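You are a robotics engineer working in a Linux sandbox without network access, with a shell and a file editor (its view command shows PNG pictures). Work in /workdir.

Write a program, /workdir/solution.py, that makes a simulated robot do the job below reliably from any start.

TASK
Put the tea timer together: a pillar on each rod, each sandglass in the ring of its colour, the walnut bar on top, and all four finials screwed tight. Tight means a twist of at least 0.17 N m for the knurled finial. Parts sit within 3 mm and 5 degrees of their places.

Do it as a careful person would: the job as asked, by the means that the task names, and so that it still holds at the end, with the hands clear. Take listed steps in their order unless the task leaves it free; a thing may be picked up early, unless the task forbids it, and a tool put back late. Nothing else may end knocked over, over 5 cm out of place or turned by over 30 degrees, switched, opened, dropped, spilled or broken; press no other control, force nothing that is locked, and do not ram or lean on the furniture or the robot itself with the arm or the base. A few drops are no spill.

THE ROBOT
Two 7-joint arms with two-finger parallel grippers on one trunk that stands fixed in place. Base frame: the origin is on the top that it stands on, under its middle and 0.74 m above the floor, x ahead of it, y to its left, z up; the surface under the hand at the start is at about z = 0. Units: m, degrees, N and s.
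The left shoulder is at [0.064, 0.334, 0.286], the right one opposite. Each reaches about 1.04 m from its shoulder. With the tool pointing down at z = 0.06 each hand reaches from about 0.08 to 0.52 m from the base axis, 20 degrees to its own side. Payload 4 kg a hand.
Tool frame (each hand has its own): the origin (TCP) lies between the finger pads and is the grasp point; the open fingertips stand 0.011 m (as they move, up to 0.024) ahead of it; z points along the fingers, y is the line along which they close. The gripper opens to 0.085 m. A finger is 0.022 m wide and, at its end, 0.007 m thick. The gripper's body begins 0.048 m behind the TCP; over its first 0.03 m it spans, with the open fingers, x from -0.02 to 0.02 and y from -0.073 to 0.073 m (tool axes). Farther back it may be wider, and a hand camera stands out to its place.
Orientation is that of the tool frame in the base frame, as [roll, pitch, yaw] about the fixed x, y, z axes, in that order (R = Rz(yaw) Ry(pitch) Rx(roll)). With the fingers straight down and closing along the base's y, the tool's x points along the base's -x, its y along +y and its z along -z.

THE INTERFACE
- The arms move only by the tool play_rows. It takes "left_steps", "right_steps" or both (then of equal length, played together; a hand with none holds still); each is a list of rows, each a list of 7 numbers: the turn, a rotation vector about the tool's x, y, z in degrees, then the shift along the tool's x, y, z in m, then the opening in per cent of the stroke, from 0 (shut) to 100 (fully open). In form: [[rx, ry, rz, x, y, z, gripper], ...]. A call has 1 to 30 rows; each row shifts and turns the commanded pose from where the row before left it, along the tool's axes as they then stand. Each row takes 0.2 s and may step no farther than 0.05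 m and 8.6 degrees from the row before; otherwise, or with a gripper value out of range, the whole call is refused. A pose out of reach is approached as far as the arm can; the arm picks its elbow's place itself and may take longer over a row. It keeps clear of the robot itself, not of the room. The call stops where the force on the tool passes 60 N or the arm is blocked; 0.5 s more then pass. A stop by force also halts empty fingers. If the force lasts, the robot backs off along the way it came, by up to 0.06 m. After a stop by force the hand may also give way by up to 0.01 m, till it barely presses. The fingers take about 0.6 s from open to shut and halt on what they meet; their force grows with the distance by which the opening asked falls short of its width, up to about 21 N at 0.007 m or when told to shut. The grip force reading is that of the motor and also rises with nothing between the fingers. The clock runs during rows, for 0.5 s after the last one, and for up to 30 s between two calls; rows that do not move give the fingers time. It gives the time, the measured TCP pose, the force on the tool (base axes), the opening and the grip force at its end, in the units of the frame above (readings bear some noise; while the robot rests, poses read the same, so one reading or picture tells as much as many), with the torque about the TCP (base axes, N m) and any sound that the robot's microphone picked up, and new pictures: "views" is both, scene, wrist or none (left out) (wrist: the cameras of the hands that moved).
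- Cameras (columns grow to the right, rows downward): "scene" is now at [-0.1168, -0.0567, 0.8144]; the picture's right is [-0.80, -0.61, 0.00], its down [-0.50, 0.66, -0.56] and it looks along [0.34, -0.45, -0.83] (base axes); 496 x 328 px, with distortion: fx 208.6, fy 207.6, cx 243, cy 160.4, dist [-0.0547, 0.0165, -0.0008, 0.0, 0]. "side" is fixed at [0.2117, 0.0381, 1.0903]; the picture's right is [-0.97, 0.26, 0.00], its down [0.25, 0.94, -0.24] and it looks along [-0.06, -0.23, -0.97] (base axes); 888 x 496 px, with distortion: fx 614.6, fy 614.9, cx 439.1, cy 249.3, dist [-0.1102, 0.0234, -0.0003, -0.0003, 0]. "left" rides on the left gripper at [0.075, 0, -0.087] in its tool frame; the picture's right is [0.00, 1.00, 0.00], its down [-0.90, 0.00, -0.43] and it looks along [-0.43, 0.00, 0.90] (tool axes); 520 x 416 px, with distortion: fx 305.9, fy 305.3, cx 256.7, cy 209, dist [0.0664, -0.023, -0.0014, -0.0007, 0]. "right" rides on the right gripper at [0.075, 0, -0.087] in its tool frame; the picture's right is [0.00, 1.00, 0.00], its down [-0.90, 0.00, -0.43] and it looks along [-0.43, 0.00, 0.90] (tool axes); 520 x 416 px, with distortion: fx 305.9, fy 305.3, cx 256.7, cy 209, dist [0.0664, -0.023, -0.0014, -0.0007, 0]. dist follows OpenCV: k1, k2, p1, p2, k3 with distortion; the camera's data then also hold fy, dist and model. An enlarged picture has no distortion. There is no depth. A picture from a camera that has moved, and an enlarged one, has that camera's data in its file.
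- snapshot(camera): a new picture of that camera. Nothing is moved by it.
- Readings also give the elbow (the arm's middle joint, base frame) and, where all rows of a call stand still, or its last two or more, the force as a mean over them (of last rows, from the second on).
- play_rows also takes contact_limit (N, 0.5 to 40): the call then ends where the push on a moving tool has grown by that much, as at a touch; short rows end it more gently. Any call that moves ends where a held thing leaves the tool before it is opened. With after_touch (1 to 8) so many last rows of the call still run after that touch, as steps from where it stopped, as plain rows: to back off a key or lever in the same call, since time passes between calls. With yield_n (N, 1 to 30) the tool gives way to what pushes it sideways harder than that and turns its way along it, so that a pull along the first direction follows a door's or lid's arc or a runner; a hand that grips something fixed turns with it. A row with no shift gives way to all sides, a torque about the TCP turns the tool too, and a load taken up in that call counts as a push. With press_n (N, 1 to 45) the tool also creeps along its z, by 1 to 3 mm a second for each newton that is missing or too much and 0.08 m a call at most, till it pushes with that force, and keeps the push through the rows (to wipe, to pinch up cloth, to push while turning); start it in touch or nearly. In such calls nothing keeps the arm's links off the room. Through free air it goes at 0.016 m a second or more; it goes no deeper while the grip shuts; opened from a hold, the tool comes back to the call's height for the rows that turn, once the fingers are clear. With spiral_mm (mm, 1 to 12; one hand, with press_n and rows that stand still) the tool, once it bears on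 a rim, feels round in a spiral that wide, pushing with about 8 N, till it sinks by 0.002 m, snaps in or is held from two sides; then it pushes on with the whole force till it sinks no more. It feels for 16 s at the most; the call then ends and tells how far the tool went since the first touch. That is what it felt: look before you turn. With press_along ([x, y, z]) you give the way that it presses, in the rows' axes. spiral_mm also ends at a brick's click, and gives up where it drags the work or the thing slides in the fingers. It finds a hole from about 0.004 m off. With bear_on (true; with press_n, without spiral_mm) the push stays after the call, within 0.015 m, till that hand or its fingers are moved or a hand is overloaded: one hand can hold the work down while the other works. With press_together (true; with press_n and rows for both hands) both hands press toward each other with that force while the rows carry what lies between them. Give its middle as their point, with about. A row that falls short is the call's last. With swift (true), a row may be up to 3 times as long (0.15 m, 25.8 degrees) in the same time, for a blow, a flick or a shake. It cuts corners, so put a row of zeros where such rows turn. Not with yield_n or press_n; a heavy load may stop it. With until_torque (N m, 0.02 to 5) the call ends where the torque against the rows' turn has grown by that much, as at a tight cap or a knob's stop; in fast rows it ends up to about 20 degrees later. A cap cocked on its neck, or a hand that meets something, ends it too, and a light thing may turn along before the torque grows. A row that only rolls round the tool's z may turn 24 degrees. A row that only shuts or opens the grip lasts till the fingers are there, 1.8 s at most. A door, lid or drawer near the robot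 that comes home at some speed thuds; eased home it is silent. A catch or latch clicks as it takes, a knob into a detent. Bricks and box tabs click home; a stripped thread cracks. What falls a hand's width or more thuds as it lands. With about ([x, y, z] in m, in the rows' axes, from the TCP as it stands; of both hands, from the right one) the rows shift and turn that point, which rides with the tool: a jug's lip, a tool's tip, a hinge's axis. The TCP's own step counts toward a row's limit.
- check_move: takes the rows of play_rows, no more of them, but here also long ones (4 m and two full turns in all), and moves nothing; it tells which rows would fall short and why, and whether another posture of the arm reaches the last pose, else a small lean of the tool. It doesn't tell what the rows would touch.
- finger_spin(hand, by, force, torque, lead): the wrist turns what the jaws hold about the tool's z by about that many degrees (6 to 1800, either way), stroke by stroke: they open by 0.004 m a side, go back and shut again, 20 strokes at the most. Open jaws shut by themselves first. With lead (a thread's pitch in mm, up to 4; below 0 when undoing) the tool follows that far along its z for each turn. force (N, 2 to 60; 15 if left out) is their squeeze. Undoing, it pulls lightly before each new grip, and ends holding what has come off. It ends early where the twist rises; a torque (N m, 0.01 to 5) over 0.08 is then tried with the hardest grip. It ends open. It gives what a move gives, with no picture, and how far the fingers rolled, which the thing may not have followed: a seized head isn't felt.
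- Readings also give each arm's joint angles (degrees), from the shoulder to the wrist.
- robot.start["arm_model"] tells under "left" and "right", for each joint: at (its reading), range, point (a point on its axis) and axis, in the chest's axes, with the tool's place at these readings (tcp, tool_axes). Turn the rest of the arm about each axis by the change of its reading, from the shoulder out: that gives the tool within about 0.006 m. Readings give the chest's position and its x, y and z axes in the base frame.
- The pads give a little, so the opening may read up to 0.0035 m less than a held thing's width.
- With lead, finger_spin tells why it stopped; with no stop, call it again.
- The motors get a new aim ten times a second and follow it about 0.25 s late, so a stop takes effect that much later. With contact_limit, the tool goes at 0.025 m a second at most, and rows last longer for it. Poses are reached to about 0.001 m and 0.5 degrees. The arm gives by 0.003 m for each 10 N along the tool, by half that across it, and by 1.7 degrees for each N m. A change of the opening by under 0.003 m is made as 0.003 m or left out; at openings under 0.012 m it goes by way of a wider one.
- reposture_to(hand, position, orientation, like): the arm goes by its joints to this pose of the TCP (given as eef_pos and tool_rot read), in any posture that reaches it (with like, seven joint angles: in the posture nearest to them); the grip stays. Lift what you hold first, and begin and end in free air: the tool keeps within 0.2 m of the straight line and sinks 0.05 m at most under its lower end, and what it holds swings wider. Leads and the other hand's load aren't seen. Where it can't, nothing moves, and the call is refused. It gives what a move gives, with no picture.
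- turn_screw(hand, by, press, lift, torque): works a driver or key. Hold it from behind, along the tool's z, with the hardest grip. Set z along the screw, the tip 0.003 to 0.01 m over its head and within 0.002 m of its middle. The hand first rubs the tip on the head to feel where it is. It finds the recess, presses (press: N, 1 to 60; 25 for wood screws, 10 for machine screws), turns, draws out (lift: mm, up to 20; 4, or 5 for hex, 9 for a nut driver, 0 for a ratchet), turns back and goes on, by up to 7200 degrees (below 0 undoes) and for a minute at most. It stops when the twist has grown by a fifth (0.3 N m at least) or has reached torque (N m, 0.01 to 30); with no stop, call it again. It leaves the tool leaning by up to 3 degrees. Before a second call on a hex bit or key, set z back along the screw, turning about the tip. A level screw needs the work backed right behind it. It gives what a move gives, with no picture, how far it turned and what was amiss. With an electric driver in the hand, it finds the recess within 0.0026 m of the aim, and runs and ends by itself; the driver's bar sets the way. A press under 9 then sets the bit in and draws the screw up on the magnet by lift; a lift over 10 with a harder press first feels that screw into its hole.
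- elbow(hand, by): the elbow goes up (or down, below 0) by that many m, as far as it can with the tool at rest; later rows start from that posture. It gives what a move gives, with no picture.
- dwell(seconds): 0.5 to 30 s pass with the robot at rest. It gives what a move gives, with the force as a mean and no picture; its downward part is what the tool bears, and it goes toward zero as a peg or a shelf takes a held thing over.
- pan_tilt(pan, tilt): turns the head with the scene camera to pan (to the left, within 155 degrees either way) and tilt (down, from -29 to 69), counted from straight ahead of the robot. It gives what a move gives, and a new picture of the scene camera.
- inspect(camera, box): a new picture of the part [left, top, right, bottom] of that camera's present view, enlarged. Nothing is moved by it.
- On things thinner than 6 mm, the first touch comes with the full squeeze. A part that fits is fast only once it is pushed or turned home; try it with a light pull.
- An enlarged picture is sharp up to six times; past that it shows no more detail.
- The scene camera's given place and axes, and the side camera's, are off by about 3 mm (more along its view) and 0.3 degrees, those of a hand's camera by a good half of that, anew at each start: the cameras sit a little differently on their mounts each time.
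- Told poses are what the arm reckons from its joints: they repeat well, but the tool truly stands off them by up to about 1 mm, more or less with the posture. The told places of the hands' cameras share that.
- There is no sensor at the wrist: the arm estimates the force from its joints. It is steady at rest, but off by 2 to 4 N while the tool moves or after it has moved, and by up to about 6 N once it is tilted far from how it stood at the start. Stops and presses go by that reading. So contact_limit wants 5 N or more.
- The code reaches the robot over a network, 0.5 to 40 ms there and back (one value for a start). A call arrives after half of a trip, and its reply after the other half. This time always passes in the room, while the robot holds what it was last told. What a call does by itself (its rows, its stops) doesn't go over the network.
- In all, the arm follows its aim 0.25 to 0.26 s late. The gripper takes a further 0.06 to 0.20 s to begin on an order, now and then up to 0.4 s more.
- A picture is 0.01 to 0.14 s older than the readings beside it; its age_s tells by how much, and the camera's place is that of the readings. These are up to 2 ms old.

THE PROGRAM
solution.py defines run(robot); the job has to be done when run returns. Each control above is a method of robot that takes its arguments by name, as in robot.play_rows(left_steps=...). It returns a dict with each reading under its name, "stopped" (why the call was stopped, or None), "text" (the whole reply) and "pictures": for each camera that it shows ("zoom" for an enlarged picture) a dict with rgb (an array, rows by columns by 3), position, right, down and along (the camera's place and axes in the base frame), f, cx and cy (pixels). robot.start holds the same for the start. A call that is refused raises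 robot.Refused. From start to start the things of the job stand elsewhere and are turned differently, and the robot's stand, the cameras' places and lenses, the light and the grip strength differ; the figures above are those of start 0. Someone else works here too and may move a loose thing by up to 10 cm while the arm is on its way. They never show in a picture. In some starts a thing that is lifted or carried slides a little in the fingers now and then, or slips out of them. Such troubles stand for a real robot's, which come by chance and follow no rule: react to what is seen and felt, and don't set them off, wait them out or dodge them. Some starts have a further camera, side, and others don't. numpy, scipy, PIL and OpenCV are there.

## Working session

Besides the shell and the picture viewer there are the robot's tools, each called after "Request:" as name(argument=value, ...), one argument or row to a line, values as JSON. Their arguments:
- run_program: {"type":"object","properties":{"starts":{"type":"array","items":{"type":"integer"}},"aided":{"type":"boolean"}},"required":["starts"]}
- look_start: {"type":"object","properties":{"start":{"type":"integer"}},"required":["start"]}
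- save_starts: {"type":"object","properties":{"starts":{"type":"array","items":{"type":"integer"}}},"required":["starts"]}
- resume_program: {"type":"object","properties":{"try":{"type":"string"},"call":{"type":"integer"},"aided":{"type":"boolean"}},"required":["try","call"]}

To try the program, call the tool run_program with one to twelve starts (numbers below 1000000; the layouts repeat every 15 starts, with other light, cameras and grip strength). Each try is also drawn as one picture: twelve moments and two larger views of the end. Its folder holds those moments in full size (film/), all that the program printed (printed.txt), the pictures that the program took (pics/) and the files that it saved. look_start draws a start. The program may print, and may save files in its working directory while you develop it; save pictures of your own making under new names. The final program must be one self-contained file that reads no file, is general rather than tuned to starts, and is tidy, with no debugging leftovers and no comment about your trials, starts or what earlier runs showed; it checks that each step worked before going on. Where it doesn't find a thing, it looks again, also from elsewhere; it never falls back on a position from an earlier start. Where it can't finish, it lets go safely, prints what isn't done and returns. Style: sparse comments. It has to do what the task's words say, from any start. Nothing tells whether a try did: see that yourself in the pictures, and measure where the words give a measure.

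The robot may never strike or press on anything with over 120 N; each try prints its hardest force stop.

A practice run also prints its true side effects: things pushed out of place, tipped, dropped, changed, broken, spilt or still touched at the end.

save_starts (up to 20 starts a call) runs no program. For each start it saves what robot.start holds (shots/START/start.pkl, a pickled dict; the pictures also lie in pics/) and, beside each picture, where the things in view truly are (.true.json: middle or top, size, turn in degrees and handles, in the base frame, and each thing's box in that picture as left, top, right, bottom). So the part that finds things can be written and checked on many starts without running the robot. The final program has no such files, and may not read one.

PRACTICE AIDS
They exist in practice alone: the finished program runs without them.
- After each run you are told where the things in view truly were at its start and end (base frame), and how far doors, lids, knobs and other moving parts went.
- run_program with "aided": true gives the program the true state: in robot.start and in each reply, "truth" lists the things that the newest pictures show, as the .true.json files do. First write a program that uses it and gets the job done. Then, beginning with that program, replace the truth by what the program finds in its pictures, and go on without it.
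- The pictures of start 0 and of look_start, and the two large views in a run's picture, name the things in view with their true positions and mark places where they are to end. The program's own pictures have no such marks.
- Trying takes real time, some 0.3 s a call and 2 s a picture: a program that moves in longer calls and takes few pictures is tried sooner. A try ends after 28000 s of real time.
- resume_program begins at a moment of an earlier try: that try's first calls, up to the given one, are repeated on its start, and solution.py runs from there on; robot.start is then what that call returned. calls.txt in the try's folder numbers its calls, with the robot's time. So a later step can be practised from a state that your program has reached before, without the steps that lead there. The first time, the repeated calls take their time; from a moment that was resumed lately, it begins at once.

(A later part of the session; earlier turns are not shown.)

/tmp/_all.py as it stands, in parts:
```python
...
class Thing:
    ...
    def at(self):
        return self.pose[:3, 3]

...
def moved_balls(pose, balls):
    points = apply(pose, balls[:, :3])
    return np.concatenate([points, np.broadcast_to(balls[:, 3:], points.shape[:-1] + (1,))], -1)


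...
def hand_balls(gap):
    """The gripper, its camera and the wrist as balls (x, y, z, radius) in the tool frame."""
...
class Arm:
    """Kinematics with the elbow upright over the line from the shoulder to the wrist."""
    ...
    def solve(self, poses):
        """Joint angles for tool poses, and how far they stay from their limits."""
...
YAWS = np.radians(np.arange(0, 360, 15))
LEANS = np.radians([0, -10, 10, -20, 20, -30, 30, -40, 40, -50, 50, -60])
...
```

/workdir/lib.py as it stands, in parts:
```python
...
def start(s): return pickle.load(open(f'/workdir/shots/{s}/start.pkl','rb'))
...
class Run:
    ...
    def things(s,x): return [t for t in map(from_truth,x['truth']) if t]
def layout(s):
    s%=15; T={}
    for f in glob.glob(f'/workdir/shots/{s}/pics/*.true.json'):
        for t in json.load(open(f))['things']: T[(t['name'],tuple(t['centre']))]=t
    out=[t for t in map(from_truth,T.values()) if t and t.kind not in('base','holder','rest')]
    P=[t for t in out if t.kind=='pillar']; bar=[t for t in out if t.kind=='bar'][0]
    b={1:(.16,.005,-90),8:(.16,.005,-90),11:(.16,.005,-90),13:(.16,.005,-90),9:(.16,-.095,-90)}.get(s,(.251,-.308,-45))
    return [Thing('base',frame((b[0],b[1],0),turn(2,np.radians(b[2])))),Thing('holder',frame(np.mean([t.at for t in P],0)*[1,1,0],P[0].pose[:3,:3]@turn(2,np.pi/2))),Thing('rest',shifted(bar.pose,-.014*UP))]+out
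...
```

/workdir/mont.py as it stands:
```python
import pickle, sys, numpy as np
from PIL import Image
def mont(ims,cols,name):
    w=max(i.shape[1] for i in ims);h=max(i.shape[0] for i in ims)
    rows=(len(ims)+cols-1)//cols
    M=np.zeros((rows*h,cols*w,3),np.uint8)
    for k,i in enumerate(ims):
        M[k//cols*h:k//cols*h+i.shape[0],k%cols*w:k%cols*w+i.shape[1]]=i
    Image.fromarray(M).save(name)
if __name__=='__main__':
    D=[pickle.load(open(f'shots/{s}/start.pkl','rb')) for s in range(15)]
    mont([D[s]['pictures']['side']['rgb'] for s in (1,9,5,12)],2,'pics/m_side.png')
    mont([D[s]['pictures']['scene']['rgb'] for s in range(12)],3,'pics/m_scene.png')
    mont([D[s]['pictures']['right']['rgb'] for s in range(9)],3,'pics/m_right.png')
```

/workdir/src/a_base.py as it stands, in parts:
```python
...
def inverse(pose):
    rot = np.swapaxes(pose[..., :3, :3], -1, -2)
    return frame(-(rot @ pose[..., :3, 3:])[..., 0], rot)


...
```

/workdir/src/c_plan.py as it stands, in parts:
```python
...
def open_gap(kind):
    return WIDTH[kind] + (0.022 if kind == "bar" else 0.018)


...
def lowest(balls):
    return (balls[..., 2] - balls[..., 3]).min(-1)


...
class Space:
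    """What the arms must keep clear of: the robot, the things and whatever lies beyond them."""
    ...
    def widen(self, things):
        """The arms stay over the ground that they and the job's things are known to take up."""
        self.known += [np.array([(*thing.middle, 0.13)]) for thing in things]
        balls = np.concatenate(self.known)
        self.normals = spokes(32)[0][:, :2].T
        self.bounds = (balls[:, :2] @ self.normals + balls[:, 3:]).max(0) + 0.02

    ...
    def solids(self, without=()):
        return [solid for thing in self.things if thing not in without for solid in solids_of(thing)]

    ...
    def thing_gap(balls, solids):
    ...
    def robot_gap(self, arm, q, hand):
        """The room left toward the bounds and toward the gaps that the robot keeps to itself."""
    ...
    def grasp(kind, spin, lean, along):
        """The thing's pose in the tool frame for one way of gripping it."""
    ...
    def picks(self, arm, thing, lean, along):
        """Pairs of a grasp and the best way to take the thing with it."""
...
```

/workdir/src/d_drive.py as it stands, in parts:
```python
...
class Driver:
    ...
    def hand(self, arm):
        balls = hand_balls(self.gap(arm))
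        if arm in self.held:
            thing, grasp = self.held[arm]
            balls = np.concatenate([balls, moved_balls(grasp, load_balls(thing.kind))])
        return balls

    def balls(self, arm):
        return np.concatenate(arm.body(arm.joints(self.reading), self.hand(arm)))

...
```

```bash
cd /workdir; cat src/e_sight.py
```

```text
# ---------------------------------------------------------------- pictures

# The least and greatest hue in degrees, and the saturations at which a colour begins and is full.
HUES = {"red": (-35, 18, 0.12, 0.3), "walnut": (16, 50, 0.12, 0.28), "wood": (46, 88, 0.09, 0.2),
        "brass": (48, 86, 0.36, 0.56), "yellow": (72, 108, 0.16, 0.4), "green": (114, 180, 0.1, 0.28)}
GREY = 128.0


def tint(colours, hue):
    """How surely balanced colours have a hue, from 0 to 1."""
    red, green, blue = np.moveaxis(np.log(np.maximum(colours, 0) + 4), -1, 0)
    saturation = np.hypot(red - green, green - blue)
    if hue in HUES:
        low, high, pale, full = HUES[hue]
        angle = np.degrees(np.arctan2(green - blue, red - green))
        return ramp(angle, low - 5, low + 5) * ramp(angle, high + 5, high - 5) * ramp(saturation, pale, full)
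    return ramp(green - np.log(GREY), -1.1, -0.9) * ramp(saturation, 0.2, 0.13)


def balance(rgb):
    """The gains that make the picture's commonest pale colour, the table's, a plain grey."""
    colours = cv2.blur(np.float32(rgb), (5, 5))[::4, ::4].reshape(-1, 3)
    colours = colours[(colours.min(1) > 45) & (colours.max(1) < 235)]
    chroma = -np.diff(np.log(colours), axis=1)
    bins = np.arange(-0.3, 0.5, 0.01)
    counts = np.histogram2d(*chroma.T, [bins, bins], weights=np.exp(-(chroma ** 2).sum(1) / 0.05))[0]
    peak = np.unravel_index(ndimage.gaussian_filter(counts, 1.5).argmax(), counts.shape)
    return GREY / np.median(colours[np.abs(chroma - bins[list(peak)]).max(1) < 0.04], axis=0)


def camera_pose(picture):
    return frame(picture["position"], np.stack([picture[key] for key in ("right", "down", "along")], 1))


def sample(image, pixels):
    pixels = np.float32(pixels)
    flat = pixels.reshape(-1, 2)
    flat = np.resize(flat, (len(flat) // 1000 + 1, 1000, 2))
    values = cv2.remap(image, flat, None, cv2.INTER_LINEAR, borderMode=cv2.BORDER_REPLICATE)
    return values.reshape((-1,) + image.shape[2:])[:pixels[..., 0].size].reshape(pixels.shape[:-1] + image.shape[2:])


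def crossed(solid, eye, points, margin):
    """Whether the lines of sight to the points pass through a solid."""
    into, half = solid
    start, half = apply(into, eye), half + margin
    way = apply(into, points) - start
    flat = slice(-1 if len(half) == 2 else -3, None)
    with np.errstate(all="ignore"):
        a, b = [(side * half[flat] - start[flat]) / way[:, flat] for side in (-1, 1)]
        near, far = np.minimum(a, b).max(1), np.maximum(a, b).min(1)
        if len(half) == 2:
            square, toward = (way[:, :2] ** 2).sum(1), -way[:, :2] @ start[:2]
            root = np.sqrt(toward ** 2 - square * (start[:2] @ start[:2] - half[0] ** 2))
            near, far = np.maximum(near, (toward - root) / square), np.minimum(far, (toward + root) / square)
    return (near < far) & (far > 0) & (near < 1 - 0.003 / np.linalg.norm(way, axis=1))


def hand_solids(tool, gap):
    """What the gripper hides from its own camera."""
    tip = fingertips(gap)
    parts = [((0.023, 0.008, 0.04), 0.004, tip - 0.04), ((0.026, 0.012, 0.04), 0.012, tip - 0.058),
             ((0.036, 0.030, 0.04), 0.014, tip - 0.082)]
    solids = [box(tool @ frame((0, side * (gap / 2 + out), 0)), size, foot)
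              for size, out, foot in parts for side in (-1, 1)]
    return solids + [box(tool, (0.04, 0.146, 0.03), -0.078)]


class View:
    """A picture with its camera, and the parts of the robot that stand in its way."""

    def __init__(self, picture, balls, solids, gain=1.0, correction=np.eye(4)):
        self.rgb = np.float32(picture["rgb"] * gain)
        self.told = camera_pose(picture)
        self.pose = self.told @ correction
        self.focal = np.array([picture["f"], picture.get("fy", picture["f"])])
        self.centre = np.array([picture["cx"], picture["cy"]])
        self.size = np.array(self.rgb.shape[1::-1])
        self.lens = picture.get("dist", np.zeros(5))
        self.balls, self.solids, self.tints = balls, solids, {}

    @property
    def eye(self):
        return self.pose[:3, 3]

    def project(self, points):
        local = (points - self.eye) @ self.pose[:3, :3]
        x, y = np.moveaxis(local[..., :2] / np.maximum(local[..., 2:], 1e-3), -1, 0)
        k1, k2, p1, p2, k3 = self.lens
        square = np.minimum(x * x + y * y, 3.0)
        scale = 1 + square * (k1 + square * (k2 + square * k3)) + 2 * (p1 * y + p2 * x)
        return np.stack([x * scale + p2 * square, y * scale + p1 * square], -1) * self.focal + self.centre

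    def frames(self, points, border=3):
        pixels = self.project(points)
        ahead = (points - self.eye) @ self.pose[:3, 2] > 0.02
        return ahead & (pixels > border).all(-1) & (pixels < self.size - 1 - border).all(-1)

    def sees(self, points, solids=(), own=()):
        seen = self.frames(points)
        points = points[seen]
        reach = np.linalg.norm(points - self.eye, axis=1, keepdims=True)
        balls = self.balls[:, :3] - self.eye
        along = np.float32((points - self.eye) / reach) @ np.float32(balls.T)
        passing = (along ** 2 > (balls ** 2).sum(1) - self.balls[:, 3] ** 2) & (along > 0) & (along < reach)
        hidden = passing.any(1)
        for group, margin in ((self.solids, 0.0005), (solids, 0.001), (own, -0.0005)):
            for solid in group:
                hidden |= crossed(solid, self.eye, points, margin)
        seen[seen] = ~hidden
        return seen

    def tinted(self, hue):
        if hue not in self.tints:
            self.tints[hue] = np.float32(tint(cv2.GaussianBlur(self.rgb, (0, 0), 0.7), hue))
        return self.tints[hue]


# ---------------------------------------------------------------- fitting edges

def edge_rows(hue, points, tangent, face, other, outward=None):
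    """Points on an edge with its direction, the two faces that meet there, and the way out of its colour."""
    columns = np.broadcast_arrays(points, tangent, face, other, face + other if outward is None else outward)
    return hue, np.stack(columns, -2).reshape(-1, 5, 3)


def circle_edges(hue, at, radius, face=UP, side=1):
    out, along = spokes(int(12 + 1500 * radius))
    return [edge_rows(hue, at + radius * out, along, face, face, side * out)]


def cylinder_edges(hue, radius, low, high, x=0.0):
    out, along = spokes(int(12 + 2000 * radius))
    rims = [edge_rows(hue, (x, 0, z) + radius * out, along, out, face) for z, face in ((low, -UP), (high, UP))]
    out = spokes(60)[0][:, None]
    heights = np.linspace(low, high, 4 + int((high - low) / 0.005))[1:-1, None] * UP
    facets = [out @ turn(2, side * np.pi / 60) for side in (-1, 1)]
    return rims + [edge_rows(hue, (x, 0, 0) + radius * out + heights, UP, *facets)]


def box_edges(hue, size):
    half, axes, rows = np.array(size) / 2, np.eye(3), []
    for i, j, k in ((0, 1, 2), (1, 2, 0), (2, 0, 1)):
        steps = np.linspace(-half[i], half[i], 3 + int(size[i] / 0.005))[1:-1, None] * axes[i] + half[2] * UP
        rows += [edge_rows(hue, steps + (a + b) * half, axes[i], a, b)
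                 for a in (axes[j], -axes[j]) for b in (axes[k], -axes[k])]
    return rows


@cache
def edges_of(kind, colour):
    height, radius = HEIGHT.get(kind), WIDTH.get(kind, 0) / 2
    if kind == "pillar":
        rows = cylinder_edges("brass", radius, 0, height)
        rows += circle_edges("hole", height * UP, BORE) + circle_edges("hole", 0 * UP, BORE, -UP)
    elif kind == "glass":
        rows = cylinder_edges(colour, radius, 0, CAP) + cylinder_edges(colour, radius, height - CAP, height)
    elif kind == "finial":
        rows = cylinder_edges("brass", radius, 0, DRUM) + circle_edges("any", height * UP, 0.003)
    elif kind == "bar":
        rows = box_edges("walnut", BAR)
        rows += [row for x in RODS for row in circle_edges("hole", (x, 0, height), BAR_HOLE)]
    elif kind == "holder":
        rows = box_edges("wood", HOLDER)
        rows += [row for x in SOCKETS for row in circle_edges("any", (x, 0, HOLDER[2]), 0.0095)]
    else:
        rows = box_edges("any", SLAB) + [row for x in RODS for row in cylinder_edges("any", 0.003, SLAB[2], 0.132, x)]
        for hue, x in RINGS.items():
            rows += circle_edges(hue, (x, 0, SLAB[2]), RING_RADIUS)
            rows += circle_edges(hue, (x, 0, SLAB[2]), RING_BORE, side=-1)
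    return np.concatenate([[hue] * len(part) for hue, part in rows]), np.concatenate([part for _, part in rows])


class Match:
    """The edges of a thing that a view should show, and the likely edges of the picture near them."""

    def __init__(self, view, thing, solids, reach):
        hues, rows = edges_of(thing.kind, thing.colour)
        toward = apply(inverse(thing.pose), view.eye) - rows[:, 0]
        facing = (rows[:, 2:4] * toward[:, None]).sum(-1) > 0
        marking = (rows[:, 2] == rows[:, 3]).all(-1)
        crease = facing.all(1) & ~marking
        shown = facing.any(1) & (~crease | (np.abs(rows[:, 2] * rows[:, 3]).sum(-1) < 0.5))
        points = apply(thing.pose, rows[:, 0])
        shown[shown] = ~np.any([crossed(own, view.eye, points[shown], -0.0005) for own in solids_of(thing)], 0)
        self.view, self.whole = view, max((shown & ~crease).sum(), 1)
        shown[shown] = view.sees(points[shown], solids)
        hues, rows, points, self.crease = hues[shown], rows[shown], points[shown], crease[shown]
        self.hues, self.points, self.pixels = hues, rows[:, 0], view.project(points)
        along, out = [view.project(points + 1e-4 * rows[:, k] @ thing.pose[:3, :3].T) - self.pixels for k in (1, 4)]
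        self.normals = unit(along[:, ::-1] * [1, -1])
        self.normals *= np.where((self.normals * out).sum(1, keepdims=True) < 0, -1, 1)
        self.scale = view.focal[0] / max(np.linalg.norm(thing.middle - view.eye), 0.08)
        self.reach = max(reach * self.scale, 2.5)
        self.offsets, self.merits = self.edges()

    def edges(self):
        steps = np.arange(-np.ceil(self.reach) - 4, np.ceil(self.reach) + 4.1, 0.5)
        line = self.pixels[:, None] + steps[:, None] * self.normals[:, None]
        beside = self.normals[:, None, ::-1] * [1, -1]
        colours = np.mean([sample(self.view.rgb, line + k * beside) for k in (-1, 0, 1)], 0)
        slope = ndimage.gaussian_filter1d(colours, 1.4, axis=1, order=1) * 2
        strength = np.linalg.norm(slope, axis=-1) / np.sqrt(ndimage.uniform_filter1d(colours.mean(-1), 9, axis=1) + 10)
        inner, outer = np.roll(colours, 4, axis=1), np.roll(colours, -4, axis=1)
        fits = np.ones(strength.shape)
        for hue in set(self.hues) - {"any"}:
            k = self.hues == hue
            if hue == "hole":
                fits[k] = slope[k].sum(-1) > 0
            else:
                fits[k] = 0.25 + 0.75 * tint(inner[k], hue) * (1 - 0.6 * tint(outer[k], hue) * ~self.crease[k, None])
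        before, after = np.roll(strength, 1, axis=1), np.roll(strength, -1, axis=1)
        peak = (strength > before) & (strength >= after) & (np.abs(steps) <= self.reach)
        merits = peak * fits * ramp(strength, 0.15, 0.9)
        offsets = steps + 0.25 * (before - after) / np.minimum(before + after - 2 * strength, -1e-6)
        best = np.argsort(-merits, axis=1)[:, :5]
        return np.take_along_axis(offsets, best, 1), np.take_along_axis(merits, best, 1)

    def moved(self, pose):
        """How far the thing's edges go along their normals if it takes another pose."""
        return ((self.view.project(apply(pose, self.points)) - self.pixels) * self.normals).sum(1)

    def pull(self, moved, blur):
        """The offset that each edge is drawn to, and how firmly."""
        weights = self.merits * np.exp(-0.5 * ((self.offsets - moved[:, None]) / blur) ** 2)
        total = weights.sum(1)
        return (weights * self.offsets).sum(1) / (total + 1e-9), total / (total + 0.3)

    def support(self):
        """The merit of the picture's edge at each outline point."""
        blur = max(0.9, 0.0005 * self.scale)
        return (self.merits * np.exp(-0.5 * (self.offsets / blur) ** 2)).max(1, initial=0)[~self.crease]


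def fit(views, thing, solids, spread, reach, pivot=None):
    """The thing laid on the pictures' edges; it may shift and turn by about spread in the pivot's axes."""
    pivot = frame(thing.middle) if pivot is None else pivot
    held, step, spread = inverse(pivot) @ thing.pose, np.zeros(6), np.array(spread) + 1e-7

    def placed(by):
        return replace(thing, pose=pivot @ nudge(by) @ held)

    for share in (1.0, 0.4, 0.1):
        matches = [Match(view, placed(step), solids, share * reach) for view in views]
        nearby = [placed(step + 1e-4 * axis).pose for axis in np.eye(6)]
        slopes = [np.stack([match.moved(pose) / 1e-4 for pose in nearby], 1) for match in matches]
        change = np.zeros(6)
        for sharpness in (0.7, 0.55, 0.4, 0.3, 0.22, 0.22):
            system, drive = np.diag(spread ** -2.0), -step / spread ** 2
            for match, slope in zip(matches, slopes):
                blur = max(sharpness * match.reach, 0.7)
                offsets, weights = match.pull(slope @ change, blur)
                weights = weights / (blur + 0.3) ** 2
                system, drive = system + slope.T * weights @ slope, drive + slope.T @ (weights * offsets)
            change = np.linalg.solve(system, drive)
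        step = step + change
    found = placed(step)
    matches = [Match(view, found, solids, 0) for view in views]
    support = np.concatenate([match.support() for match in matches])
    found.seen = max((~match.crease).sum() / match.whole for match in matches)
    found.score = support.sum() / (len(support) + 5)
    return found


# ---------------------------------------------------------------- finding things

def grid(low, high, step):
    x, y = np.meshgrid(np.arange(low[0], high[0], step), np.arange(low[1], high[1], step), indexing="ij")
    return np.stack([x, y, 0 * x], -1)


def stencils(thing, step):
    """For level cuts through a thing at the origin: the height, and what lies in and around it."""
    if thing.kind == "ring":
        out = np.linalg.norm(grid([-10 * step] * 2, [10.5 * step] * 2, step), axis=-1)
        off = np.abs(out - (RING_RADIUS + RING_BORE) / 2)
        yield SLAB[2], off < 0.0025, (off > 0.006) & (off < 0.011)
        return
    for solid in solids_of(thing)[:2 if thing.kind == "glass" else 1]:
        pose, half = inverse(solid[0]), solid[1]
        reach = step * np.ceil((np.linalg.norm(pose[:2, 3]) + np.linalg.norm(half) + 0.014) / step)
        distance = solid_distance(solid, grid([-reach] * 2, [reach + step / 2] * 2, step) + pose[2, 3] * UP)
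        rise = half[-1] - 0.004 if thing.upright else 0.0
        for height in pose[2, 3] + np.arange(rise, min(0.03 - rise, rise - 0.001), -0.022):
            yield round(height, 3), distance < -0.001, (distance > 0.007) & (distance < 0.014)


def spot(view, thing, near, within, solids, most):
    """The places, and headings, at which the view's colours best fit a thing that rests like this one."""
    is_long = thing.kind in ("holder", "bar")
    step = 0.005 if is_long else 0.003
    headings = np.radians(np.arange(0, 180, 7.5 if is_long else 180 if thing.upright else 15))
    colour = view.tinted({"bar": "walnut", "holder": "wood"}.get(thing.kind, thing.colour or "brass"))
    floor = grid(near - within, near + within, step)
    framed = np.argwhere(view.frames(floor + thing.middle))
    if not len(framed):
        return []
    floor = floor[tuple(slice(max(low - 8, 0), high + 9) for low, high in zip(framed.min(0), framed.max(0)))]
    cuts, scores = {}, []
    for angle in headings:
        total = weight = 0.0
        for height, *masks in stencils(replace(thing, pose=frame(rot=turn(2, angle)) @ thing.pose), step):
            if height not in cuts:
                seen = np.float32(view.sees(floor + height * UP, solids))
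                cuts[height] = np.dstack([seen * sample(colour, view.project(floor + height * UP)), seen])
            inside, around = [cv2.filter2D(cuts[height], -1, mask / mask.sum(), borderType=cv2.BORDER_CONSTANT)
                              for mask in masks]
            share = np.minimum(inside[..., 1], 2 * around[..., 1])
            contrast = inside[..., 0] / (inside[..., 1] + 0.02) - around[..., 0] / (around[..., 1] + 0.02)
            total, weight = total + share * contrast, weight + 0.8 * share + 0.2
        scores.append(total / weight)
    best, score = np.argmax(scores, 0), np.max(scores, 0)
    peaks = np.argwhere((score > 0.16) & (score == ndimage.maximum_filter(score, 9)))
    peaks = sorted(map(tuple, peaks), key=lambda peak: -score[peak])[:most]
    return [replace(thing, pose=frame(floor[peak], turn(2, headings[best[peak]])) @ thing.pose, score=score[peak])
            for peak in peaks]


def spot_base(view, near, within, solids):
    """Poses of the base that pairs of coloured rings point to."""
    rings = [ring for hue in RINGS for ring in spot(view, Thing("ring", frame(), hue), near, within, solids, 4)]
    seeds = []
    for a, b in combinations(rings, 2):
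        span, way = RINGS[b.colour] - RINGS[a.colour], b.at - a.at
        if span and abs(np.linalg.norm(way) - span) < 0.008:
            pose = frame(a.at, turn(2, np.arctan2(way[1], way[0]))) @ frame((-RINGS[a.colour], 0, 0))
            seeds.append(Thing("base", pose, score=(a.score + b.score) / 2))
    return seeds
```

```bash
cd /workdir; cat lib.py; echo ------; cat aided.py; echo ------; cat t2.py; echo -----; cat tplan.py
```

```text
import glob,pickle,json,re,sys,time
_src=''.join(open(f).read() for f in sorted(glob.glob('/workdir/src/*.py')))
open('/tmp/_all.py','w').write(_src)
exec(compile(_src,'/tmp/_all.py','exec'))
np.set_printoptions(precision=4,suppress=True,linewidth=170)
def start(s): return pickle.load(open(f'/workdir/shots/{s}/start.pkl','rb'))
from PIL import Image
from mont import mont
def shots(d):
    S=pickle.load(open(f'/workdir/runs/{d}/shots.pkl','rb'))
    F=sorted((f for f in glob.glob(f'/workdir/runs/{d}/pics/*.png') if '/000_' not in f),key=lambda f:int(f.split('/')[-1].split('_')[0]))
    for f,x in zip(F,S):
        for c,p in x['pic'].items():
            assert f.endswith(c+'.png'); x['file']=f; x['p']=p
    return S
def pic(x):
    return dict(x['p'],rgb=np.array(Image.open(x['file']).convert('RGB')))
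def from_truth(t):
    n=t['name']; p=frame((*t['centre'][:2],t['foot_top_z'][0]),turn(2,np.radians(t['yaw'])))
    if n=='brass pillar': return Thing('pillar',p)
    if 'sandglass' in n: return Thing('glass',p,n.split()[0])
    if 'finial' in n: return Thing('finial',p)
    if 'top bar' in n: return Thing('bar',p)
    if 'timer base' in n: return Thing('base',p)
    if n=='pillar holder': return Thing('holder',p@frame(rot=turn(2,np.pi/2)))
    if n=='bar rest': return Thing('rest',p)
def draw(view,things,solids=None,k=1):
    im=np.clip(view.rgb,0,255).astype(np.uint8); im=cv2.resize(im,None,fx=k,fy=k,interpolation=cv2.INTER_CUBIC)
    for t in things:
        if t.kind=='rest': continue
        m=Match(view,t,[s for o in (things if solids is None else solids) if o is not t and not(o.kind==t.kind and np.linalg.norm(o.at-t.at)<.012) for s in solids_of(o)],0)
        sup=(m.merits*np.exp(-.5*(m.offsets/max(.9,.0005*m.scale))**2)).max(1,initial=0)
        for (u,v),q,c in zip(m.pixels,sup,m.crease): cv2.circle(im,(int(((u+.5)*k-.5)*8),int(((v+.5)*k-.5)*8)),6,(0,255,255) if q>.5 and c else (0,255,0) if q>.5 else (255,0,255) if q>.15 else (255,0,0),-1,cv2.LINE_AA,3)
    return im
def tool_of(r,h): return frame(r[h+'_eef_pos'],Rotation.from_euler('xyz',r[h+'_tool_rot'],degrees=True).as_matrix())
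_G=np.stack(np.meshgrid(np.arange(0.0,0.5,0.01),np.arange(-0.6,0.5,0.01),[0]),-1).reshape(-1,3)
def mkview(p,cam,reading,arms,gain=None,corr=np.eye(4)):
    balls=[MAST[:-1]]; sol=list(TRUNK_SOLIDS)
    for a in arms:
        b=a.body(a.joints(reading),hand_balls(reading[a.name+'_finger_gap'])); balls+=[a.column]
        if a.name==cam: sol+=hand_solids(tool_of(reading,cam),reading[cam+'_finger_gap']); balls+=[b[0]]
        else: balls+=list(b)
    balls=np.concatenate(balls)
    if gain is None:
        gain=balance(p['rgb'])
    v=View(p,balls,sol,gain,corr); v.gain=gain; return v
class Run:
    def __init__(s,d):
        s.S=shots(d); n=int(d.split('start')[1]); s.st=start(n%15); s.arms=[Arm(h,s.st) for h in('left','right')]; s.gain={}
        for c in ('left','right','scene','side'):
            X=[x for x in s.S if x['args']['camera']==c][:12]
            s.gain[c]=np.median([balance(np.array(Image.open(f).convert('RGB'))) for f in glob.glob(f'/workdir/runs/{d}/pics/000_{c}.png')+[x['file'] for x in X if x['control']!='inspect']],0)
    def view(s,x,corr=np.eye(4)): c=x['args']['camera']; return mkview(pic(x),c,x['reading'],s.arms,s.gain[c],corr)
    def things(s,x): return [t for t in map(from_truth,x['truth']) if t]
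def layout(s):
    s%=15; T={}
    for f in glob.glob(f'/workdir/shots/{s}/pics/*.true.json'):
        for t in json.load(open(f))['things']: T[(t['name'],tuple(t['centre']))]=t
    out=[t for t in map(from_truth,T.values()) if t and t.kind not in('base','holder','rest')]
    P=[t for t in out if t.kind=='pillar']; bar=[t for t in out if t.kind=='bar'][0]
    b={1:(.16,.005,-90),8:(.16,.005,-90),11:(.16,.005,-90),13:(.16,.005,-90),9:(.16,-.095,-90)}.get(s,(.251,-.308,-45))
    return [Thing('base',frame((b[0],b[1],0),turn(2,np.radians(b[2])))),Thing('holder',frame(np.mean([t.at for t in P],0)*[1,1,0],P[0].pose[:3,:3]@turn(2,np.pi/2))),Thing('rest',shifted(bar.pose,-.014*UP))]+out
def classes(v):
    col={'red':(255,0,0),'walnut':(120,60,20),'wood':(0,150,200),'brass':(255,130,0),'yellow':(255,255,0),'green':(0,220,0),'table':(70,70,70)}
    im=np.zeros(v.rgb.shape)
    for h in ('table','wood','walnut','brass','yellow','red','green'):
        t=v.tinted(h)[...,None]; im=im*(1-t)+t*col[h]
    return im.astype(np.uint8)
------

import pickle, time
LOG=open('log.txt','w')
def log(*a): print(*a,file=LOG,flush=True)
np.set_printoptions(precision=4,suppress=True,linewidth=170)
def from_truth(t):
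    n=t['name']; p=frame((*t['centre'][:2],t['foot_top_z'][0]),turn(2,np.radians(t['yaw'])))
    if n=='brass pillar': return Thing('pillar',p)
    if 'sandglass' in n: return Thing('glass',p,n.split()[0])
    if 'finial' in n: return Thing('finial',p)
    if 'top bar' in n: return Thing('bar',p)
    if 'timer base' in n: return Thing('base',p)
class LD(Driver):
    n=0; shots=[]
    def call(s,control,**a):
        r=Driver.call(s,control,**a); s.n+=1
        h='left' if ('left_steps' in a or a.get('hand')=='left') else 'right'
        ex=[l for l in r['text'].split('\n') if not l.startswith(('time_s','left_','right_','chest','head','left joints','right joints'))]
        if 'left_eef_pos' in r: log(s.n,control,h[0],r['time_s'],r[h+'_eef_pos'],r[h+'_tool_rot'],'F',r[h+'_ft_force'],'T',r[h+'_torque'][2],'gap',r[h+'_finger_gap'],{k:v for k,v in a.items() if k in('contact_limit','by','torque','spiral_mm')},ex)
        elif control=='check_move': log(s.n,control,ex)
        if r.get('pictures'): s.shots.append(dict(n=s.n,control=control,args=a,truth=r.get('truth'),reading={k:v for k,v in s.reading.items() if k not in('pictures','truth','text','arm_model')},held={k.name:(v[0].kind,v[0].colour,v[1]) for k,v in s.held.items()},tag=s.tag,pic={c:{k:v for k,v in p.items() if k!='rgb'} for c,p in r['pictures'].items()}))
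        return r
def run(robot):
    st=robot.start; arms=[Arm(h,st) for h in('left','right')]; S=Space(arms,st); D=LD(robot,S); D.tag='survey'
    try: job(robot,st,arms,S,D)
    except Trouble as e:
        log('TROUBLE',repr(e)); print('TROUBLE',repr(e))
        D.tag='after'; D.call('dwell',seconds=2)
        for c in ('left','right','side'): r=D.call('snapshot',camera=c); log([t for t in r['truth'] if t['tilt']])
        for b in ([60,40,260,172],[230,40,430,172],[60,150,260,282],[230,150,430,282]): D.call('inspect',camera='scene',box=b)
    finally: pickle.dump(D.shots,open('shots.pkl','wb'))
def job(robot,st,arms,S,D):
    def merge(tr):
        for t in tr:
            x=from_truth(t)
            if x and not any(y.kind==x.kind and np.linalg.norm(y.at-x.at)<0.02 for y in S.things): S.things.append(x)
    merge(st['truth'])
    for b in ([60,40,260,172],[230,40,430,172],[60,150,260,282],[230,150,430,282]): merge(D.call('inspect',camera='scene',box=b)['truth'])
    P=[t for t in S.things if t.kind=='pillar']; bar=[t for t in S.things if t.kind=='bar'][0]
    S.things=[t for t in S.things if t.kind!='base']
    S.things+=[Thing('rest',shifted(bar.pose,-0.014*UP)),Thing('holder',frame(np.mean([t.at for t in P],0)*[1,1,0],P[0].pose[:3,:3]@turn(2,np.pi/2)))]
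    b=(.251,-.308,-45) if P[0].at[1]<0 else (.16,-.095 if P[0].at[1]<0.165 else .005,-90)
    B=Thing('base',frame((b[0],b[1],0),turn(2,np.radians(b[2])))); S.things.append(B); S.widen(S.things)
    def truth(r,thing,at):
        c=[t for t in r['truth'] if from_truth(t) and from_truth(t).kind==thing.kind and from_truth(t).colour==thing.colour]
        c.sort(key=lambda t:np.linalg.norm(np.array(t['centre'])-at))
        return c[0] if c else None
    def zoom(arm,pt,k=2.4):
        p=D.call('snapshot',camera=arm.name); pic=p['pictures'][arm.name]
        d=pt-pic['position'];z=d@pic['along']; u=pic['cx']+pic['f']*(d@pic['right'])/z; v=pic['cy']+pic['f']*(d@pic['down'])/z
        u=np.clip(u,260/k,520-260/k); v=np.clip(v,208/k,416-208/k)
        D.call('inspect',camera=arm.name,box=[int(u-260/k),int(v-208/k),int(u+260/k),int(v+208/k)]); return p
    def pick(thing,plan):
        arm=plan.arm; D.grip(arm,open_gap(thing.kind)); D.travel(arm,plan.pick.poses); D.tag='gate '+thing.kind
        t=truth(D.call('snapshot',camera=arm.name),thing,thing.middle); log('  see',t)
        if t and np.linalg.norm(np.array(t['centre'][:2])-thing.at[:2])>0.004:
            log('MOVED'); print('moved',thing.name); thing.pose=from_truth(t).pose; return False
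        if not D.can_follow(arm,plan.pick.poses[1:]): raise Blocked('pick')
        D.follow(arm,plan.pick.poses[1:-1]); D.tag='near '+thing.kind
        t=truth(D.call('snapshot',camera=arm.name),thing,thing.middle); log('  see',t)
        if t and np.linalg.norm(np.array(t['centre'][:2])-thing.at[:2])>0.004:
            log('MOVED LATE'); print('moved late',thing.name); thing.pose=from_truth(t).pose; D.follow(arm,plan.pick.poses[-2::-1]); return False
        D.follow(arm,plan.pick.poses[-1:],0.005,touch=8); D.settle(arm,plan.pick.poses[-1],0.0006)
        D.grip(arm,0); g=inverse(D.tool(arm))@plan.pick.poses[-1]@plan.grasp; g[1,3]=0
        D.held[arm]=(thing,g); D.check_hold(arm)
        D.follow(arm,plan.pick.poses[-2::-1]); D.tag='lifted '+thing.kind
        t=truth(zoom(arm,(D.tool(arm)@g)[:3,3]),thing,D.tool(arm)[:3,3]); log('  lifted',t,'expect',apply(D.tool(arm)@g,(0,0,HEIGHT[thing.kind]/2)))
        return True
    def place(thing,plan,mouth,final):
        arm=plan.arm; g=D.held[arm][1]; D.travel(arm,plan.place.poses); D.tag='hover '+thing.kind
        mid=apply(D.tool(arm)@g,(0,0,HEIGHT[thing.kind]/2))
        r=zoom(arm,(D.tool(arm)@g)[:3,3]-0.03*UP); t=truth(r,thing,mid); log('  hover',t,'expect',mid)
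        if t and np.linalg.norm(t['centre']-mid)>0.002: print('slid',thing.name,t['centre']-mid,t['tilt']); g=inverse(D.tool(arm))@shifted(D.tool(arm)@g,t['centre']-mid)
        end=plan.place.poses[-1]@plan.grasp@inverse(g)
        tb=[t for t in r['truth'] if 'timer base' in t['name']]
        if tb and mouth: end=shifted(end,np.r_[np.array(tb[0]['centre'][:2])-B.at[:2],0])
        over=shifted(end,(mouth+0.004)*UP)
        if not D.can_follow(arm,[end]): raise Blocked('place')
        D.follow(arm,[over],0.012); trim=D.settle(arm,over)*[1,1,0]
        for k in range(2):
            D.follow(arm,[shifted(end,trim+max(mouth-0.01,0)*UP)],0.003,touch=6) and D.follow(arm,[shifted(end,trim-0.004*UP)],0.005,touch=7)
            left=-D.miss(arm,end)[2]; log('  left to go',left)
            if left<0.0025+(0.006 if thing.kind=='finial' and mouth else 0): break
            print('spiral',thing.name,round(left,4))
            D.call('play_rows',**{arm.name+'_steps':[[0]*7]*3},press_n=8,spiral_mm=3,press_along=(-D.aim[arm][2,:3]).tolist()); D.aim[arm]=D.tool(arm); trim=-D.miss(arm,end)*[1,1,0]
        if thing.kind=='finial' and mouth:
            for k in range(3):
                r=D.call('finger_spin',hand=arm.name,by=1800,lead=1.0,torque=0.22)
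                if r['fingers rolled']<1700: break
            D.aim[arm]=D.tool(arm)
        D.release(arm,open_gap(thing.kind)); thing.pose=final
        D.follow(arm,[shifted(D.aim[arm],0.04*UP),shifted(plan.place.poses[0],0*UP)] if plan.place.poses[0][2,3]>D.aim[arm][2,3]+0.04 else [shifted(D.aim[arm],0.04*UP)]); D.tag='placed '+thing.kind
        log('  placed',truth(D.call('snapshot',camera=arm.name),thing,thing.middle))
    for kind in ('pillar','glass','bar','finial'):
        loose=[t for t in S.things if t.kind==kind]
        slots={'pillar':[(x,0,SLAB[2]) for x in RODS],'glass':[(RINGS[t.colour],0,0.018) for t in loose if kind=='glass'],'bar':[(0,0,BAR_SEAT)],'finial':[(x,0,FINIAL_SEAT) for x in RODS]}[kind]
        mouth={'pillar':ROD_TIP-SLAB[2],'glass':SEAT_DEPTH,'bar':ROD_TIP-BAR_SEAT,'finial':ROD_TIP-FINIAL_SEAT}[kind]
        while loose:
            goals=[B.pose@frame(s) for s in slots]
            M=[S.transfers(t,goals,kind=='finial') for t in loose]
            C=np.array([[1e3 if p is None or (kind=='glass' and i!=j) else p.cost for j,p in enumerate(row)] for i,row in enumerate(M)])
            ii,jj=linear_sum_assignment(C); k=C[ii,jj].argmin(); i,j=ii[k],jj[k]
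            if C[i,j]>7:
                spots=[B.pose@frame((x,y,0)) for x in (-0.08,0,0.08) for y in (0.11,0.16)]
                spots=[s for s in spots if S.thing_gap(np.array([[*s[:3,3],0.04]]),S.solids())>0]
                best=None
                for t in loose:
                    for sp,p in zip(spots,S.transfers(t,spots)):
                        if p and (best is None or p.cost<best[0]):
                            old=t.pose; t.pose=sp; on=[q.cost for q in S.transfers(t,goals,kind=='finial') if q]; t.pose=old
                            if on and (best is None or p.cost+min(on)<best[0]): best=(p.cost+min(on),t,sp,p)
                _,t,sp,p=best; log('RELAY',t.name,t.at,p.arm.name,p.cost)
                if pick(t,p): place(t,p,0,sp)
                continue
            log('PLAN',loose[i].name,loose[i].at,M[i][j].arm.name,C[i,j])
            if pick(loose[i],M[i][j]):
                place(loose[i],M[i][j],mouth,goals[j]); loose.pop(i); slots.pop(j)
    for c in ('left','right','side'): D.call('snapshot',camera=c)
    print('done')
------
from lib import *
import collections
def _unused(s):
    T={}
    for f in glob.glob(f'shots/{s}/pics/*.true.json'):
        for t in json.load(open(f))['things']: T[(t['name'],tuple(t['centre']))]=t
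    return [t for t in map(from_truth,T.values()) if t]
RES=collections.defaultdict(list)
def test(v,T,tag):
    known=[]
    for kind,colour,z in [('base','',0),('holder','',0),('bar','',BAR_REST)]+[('glass',c,0) for c in RINGS]+[('finial','',0)]:
        sol=[s for o in known for s in solids_of(o)]
        t0=time.time(); C=np.array([.2,0,0]); seeds=spot_base(v,C,.8,sol) if kind=='base' else spot(v,Thing(kind,frame((0,0,z)),colour),C,.8,sol,8 if kind in('pillar','finial') else 4); t1=time.time()-t0
        tr=[t for t in T if t.kind==kind and t.colour==colour]; hit=set()
        for s in seeds:
            f=fit([v],s,sol,(.006,.006,.001,.004,.004,.08 if kind in('base','holder','bar') else 0),0.008 if kind in('base','holder','bar') else 0.005)
            d=[np.linalg.norm(t.at-f.at) for t in tr]; ok=bool(d) and min(d)<.016
            if ok: hit.add(int(np.argmin(d))); known.append(f)
            if ok and kind=='holder':
                for xx in SOCKETS:
                    p=Thing('pillar',f.pose@frame((xx,0,SOCKET_FLOOR))); g=fit([v],p,solids_of(f),(.002,.002,.001,.01,.01,0),.002); known.append(g)
                    RES['pillar',True].append((1,round(g.score,2),round(g.seen,2),tag,0,''))
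            RES[kind,ok].append((round(s.score,2),round(f.score,2),round(f.seen,2),tag,f.at[:2].round(2).tolist(),colour))
        for i,t in enumerate(tr):
            m=Match(v,t,[s for o in T if o is not t for s in solids_of(o)],0); seen=(~m.crease).sum()/m.whole
            if i not in hit and seen>.6: RES[kind,'miss'].append((tag,colour,t.at[:2].round(2).tolist(),round(seen,2)))
        RES[kind,'time'].append(t1)
for s in range(15):
    st=start(s); arms=[Arm(h,st) for h in('left','right')]
    for c in ('side',): test(mkview(st['pictures'][c],c,st,arms),layout(s),f'{s}{c}')
for s in (0,1,2,7,9,13):
    R=Run(f'007_start{s}'); T=layout(s)
    for x in R.S[:5]: test(R.view(x),T+[t for t in R.things(x) if not any(o.kind==t.kind and np.linalg.norm(o.at-t.at)<.01 for o in T)],f"{s}:{x['n']}")
pickle.dump(dict(RES),open('/tmp/res.pkl','wb'))
for kind in ('base','holder','bar','glass','pillar','finial'):
    RES['pillar','time']=[0];print(kind,'time',np.mean(RES[kind,'time']).round(2),'true',len(RES[kind,True]),'miss',RES[kind,'miss'][:6],len(RES[kind,'miss']))
    f=lambda r: ' '.join(f'{x[0]:.2f}/{x[1]:.2f}/{x[2]:.2f}@{x[3]}'+(f'{x[4]}' if k else '') for x in r)
    k=0; print('   low true',f(sorted([r for r in RES[kind,True] if r[2]>.5],key=lambda r:r[0]*r[1])[:8]))
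    k=1; print('   high false',f(sorted(RES[kind,False],key=lambda r:-r[0]*r[1])[:6]))
-----
from lib import *
def desc(p):
    if p is None: return '-'
    t=p.pick.poses[-1]; return f"{p.arm.name[0]}{np.degrees(np.arcsin(t[2,0]))*-1:.0f}:{p.cost:.1f}"
if __name__=='__main__':
  for s in range(15):
    st=start(s); arms=[Arm(h,st) for h in('left','right')]
    S=Space(arms,st); S.things=layout(s); S.widen(S.things); base=S.things[0].pose
    t0=time.time(); out=f'{s}'
    for kind in ('pillar','glass','bar','finial'):
        line=[]
        ts=[t for t in S.things if t.kind==kind]
        for t in ts:
            goals={'pillar':[base@frame((x,0,SLAB[2])) for x in RODS],'glass':[base@frame((RINGS.get(t.colour,0),0,0.018))],'bar':[base@frame((0,0,BAR_SEAT))],'finial':[base@frame((x,0,THREAD_START)) for x in RODS]}[kind]
            pl=S.transfers(t,goals,kind=='finial')
            txt=' '.join(map(desc,pl)) if kind=='finial' else desc(min(pl,key=lambda p:p.cost if p else 99))
            if all(p is None for p in pl) : txt='relay '+desc(S.transfers(t,[base@frame((0.0,0.13,0))])[0])
            line.append(txt)
        for i,t in enumerate(ts):
            t.pose={'pillar':base@frame((RODS[i],0,SLAB[2])),'glass':base@frame((RINGS.get(t.colour,0),0,0.018)),'bar':base@frame((0,0,BAR_SEAT)),'finial':t.pose}[kind]
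        out+=' '+kind[0].upper()+' '+'|'.join(line)
    print(out,'t',round(time.time()-t0,1))
```

View /workdir/pics/a.png

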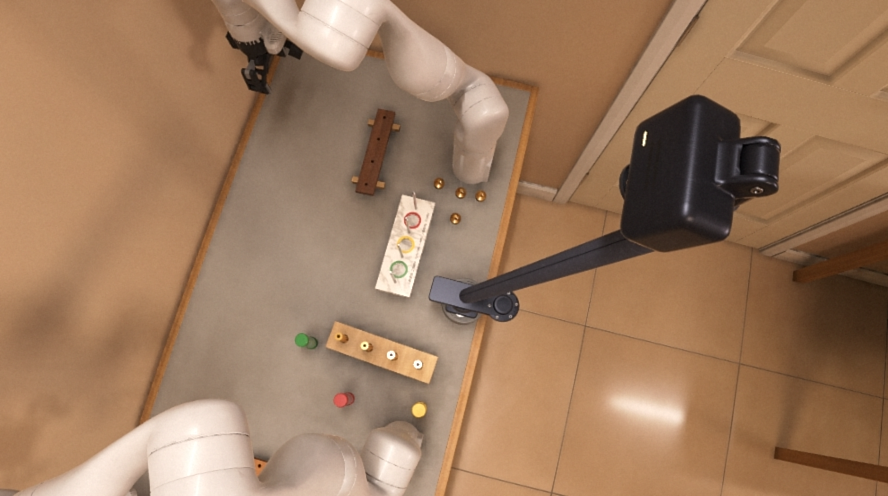

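View /workdir/start0/pics/000_side.png

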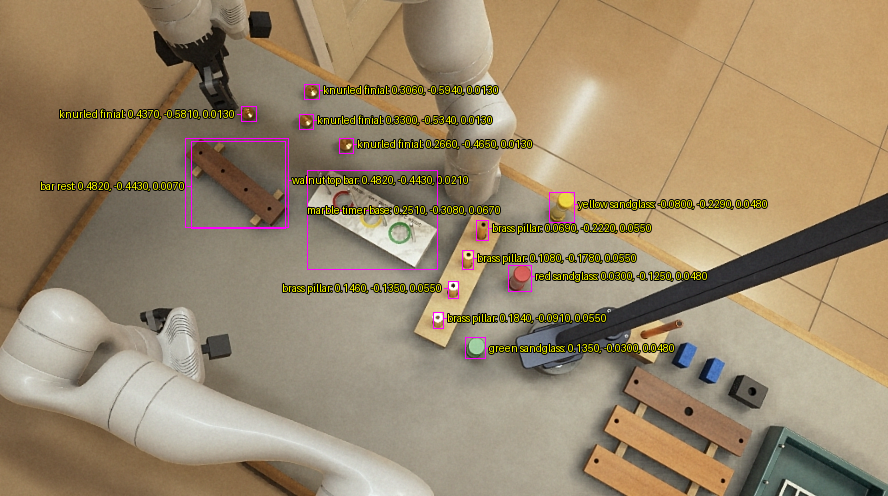

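View /workdir/start0/pics/000_scene.png

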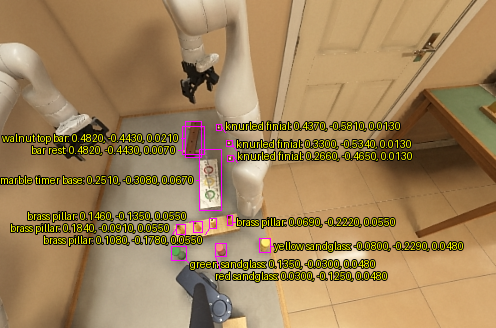

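```bash
cd /workdir; cat > dbg.py <<'E'
from lib import *
s=9
st=start(s); arms=[Arm(h,st) for h in('left','right')]
S=Space(arms,st); S.things=layout(s); S.widen(S.things); base=S.things[0].pose
F=[t for t in S.things if t.kind=='finial']
for t in F: print(t.at)
t=min(F,key=lambda t:t.at[0])
for alone in (0,1):
  if alone: S.things=[o for o in S.things if o.kind!='finial' or o is t]
  for arm in arms:
    for lean in LEANS:
        spins=S.spins('finial',t.pose); g=S.grasp('finial',spins[0],lean,0); tools=spins@inverse(g)
        q,slack=arm.solve(tools); hand=hand_balls(open_gap('finial')); balls=moved_balls(tools,hand)
        rg=S.robot_gap(arm,q,hand); tg=S.thing_gap(balls,S.solids([t])); lo=lowest(balls[...,hand[:,3]>.015,:])
        m=np.min([rg,tg,lo,slack/10],0); k=m.argmax()
        pk=list(S.picks(arm,t,lean,0))
        if m[k]>-0.01: print(alone,arm.name,round(np.degrees(lean)),'yaw',round(np.degrees(YAWS[k])),'rg %.3f tg %.3f lo %.3f slack %.1f'%(rg[k],tg[k],lo[k],np.degrees(slack[k])),[round(p[1].cost,1) for p in pk])
E
python3 dbg.py
```

```text
[ 0.065 -0.189  0.   ]
[ 0.02  -0.259  0.   ]
[ 0.124 -0.265  0.   ]
[ 0.068 -0.254  0.   ]
0 left 10 yaw 120 rg -0.006 tg 0.005 lo 0.071 slack 24.7 []
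0 left 20 yaw 120 rg 0.001 tg 0.004 lo 0.065 slack 39.4 [np.float64(9.2)]
0 left 30 yaw 105 rg -0.005 tg 0.006 lo 0.046 slack 37.1 []
0 right 30 yaw 120 rg 0.009 tg 0.005 lo 0.046 slack -0.1 []
0 right 40 yaw 135 rg 0.003 tg 0.010 lo 0.024 slack 8.2 [np.float64(5.2)]
0 right 50 yaw 135 rg 0.004 tg 0.011 lo 0.001 slack 16.6 [np.float64(9.6)]
1 left 10 yaw 120 rg -0.006 tg 0.067 lo 0.071 slack 24.7 []
1 left 20 yaw 120 rg 0.001 tg 0.067 lo 0.065 slack 39.4 [np.float64(5.7)]
1 left 30 yaw 105 rg -0.005 tg 0.064 lo 0.046 slack 37.1 []
1 right 30 yaw 120 rg 0.009 tg 0.068 lo 0.046 slack -0.1 []
1 right 40 yaw 135 rg 0.003 tg 0.077 lo 0.024 slack 8.2 [np.float64(4.3)]
1 right 50 yaw 135 rg 0.004 tg 0.079 lo 0.001 slack 16.6 [np.float64(9.6)]
```

```bash
cd /workdir; ls runs; grep -h "finger_spin" runs/00[3-7]_*/log.txt runs/00[3-7]_*/printed.txt 2>/dev/null | cut -c1-420 | head -30; grep -l "left the tool" runs/*/log.txt; grep -h "left the tool" runs/*/log.txt | cut -c1-400
```

```text
002_start1
003_start1
004_start1
005_start1
006_start1
006_start8
006_start9
007_start0
007_start1
007_start13
007_start2
007_start7
007_start9
008_start1
009_start1
010_start1
213 finger_spin l 334.8 [0.1608, -0.025, 0.1528] [-179.1, 0.3, 54.3] F [0.1, 0.3, -1.5] T 0.31 gap 0.0379 {'by': 1800, 'torque': 0.22} ['fingers rolled: 950.0', 'strokes: 6']
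236 finger_spin l 424.1 [0.16, -0.085, 0.1517] [179.7, -0.7, 70.4] F [0.3, -0.2, -0.4] T 0.18 gap 0.0379 {'by': 1800, 'torque': 0.22} ['fingers rolled: 920.0', 'strokes: 6']
259 finger_spin l 512.1 [0.1596, 0.0964, 0.1518] [-179.8, 0.4, 129.6] F [0.3, -0.6, 0.2] T 0.17 gap 0.0376 {'by': 1800, 'torque': 0.22} ['fingers rolled: 890.0', 'strokes: 6']
runs/007_start0/log.txt
62 play_rows l 78.0 [0.108, -0.1777, 0.1549] [-179.7, 0.1, -150.0] F [0.3, -0.2, -0.8] T -0.1 gap 0.0 {} ['stopped in row 5 (left hand): the held thing left the tool; the commanded pose is now the measured one']
```

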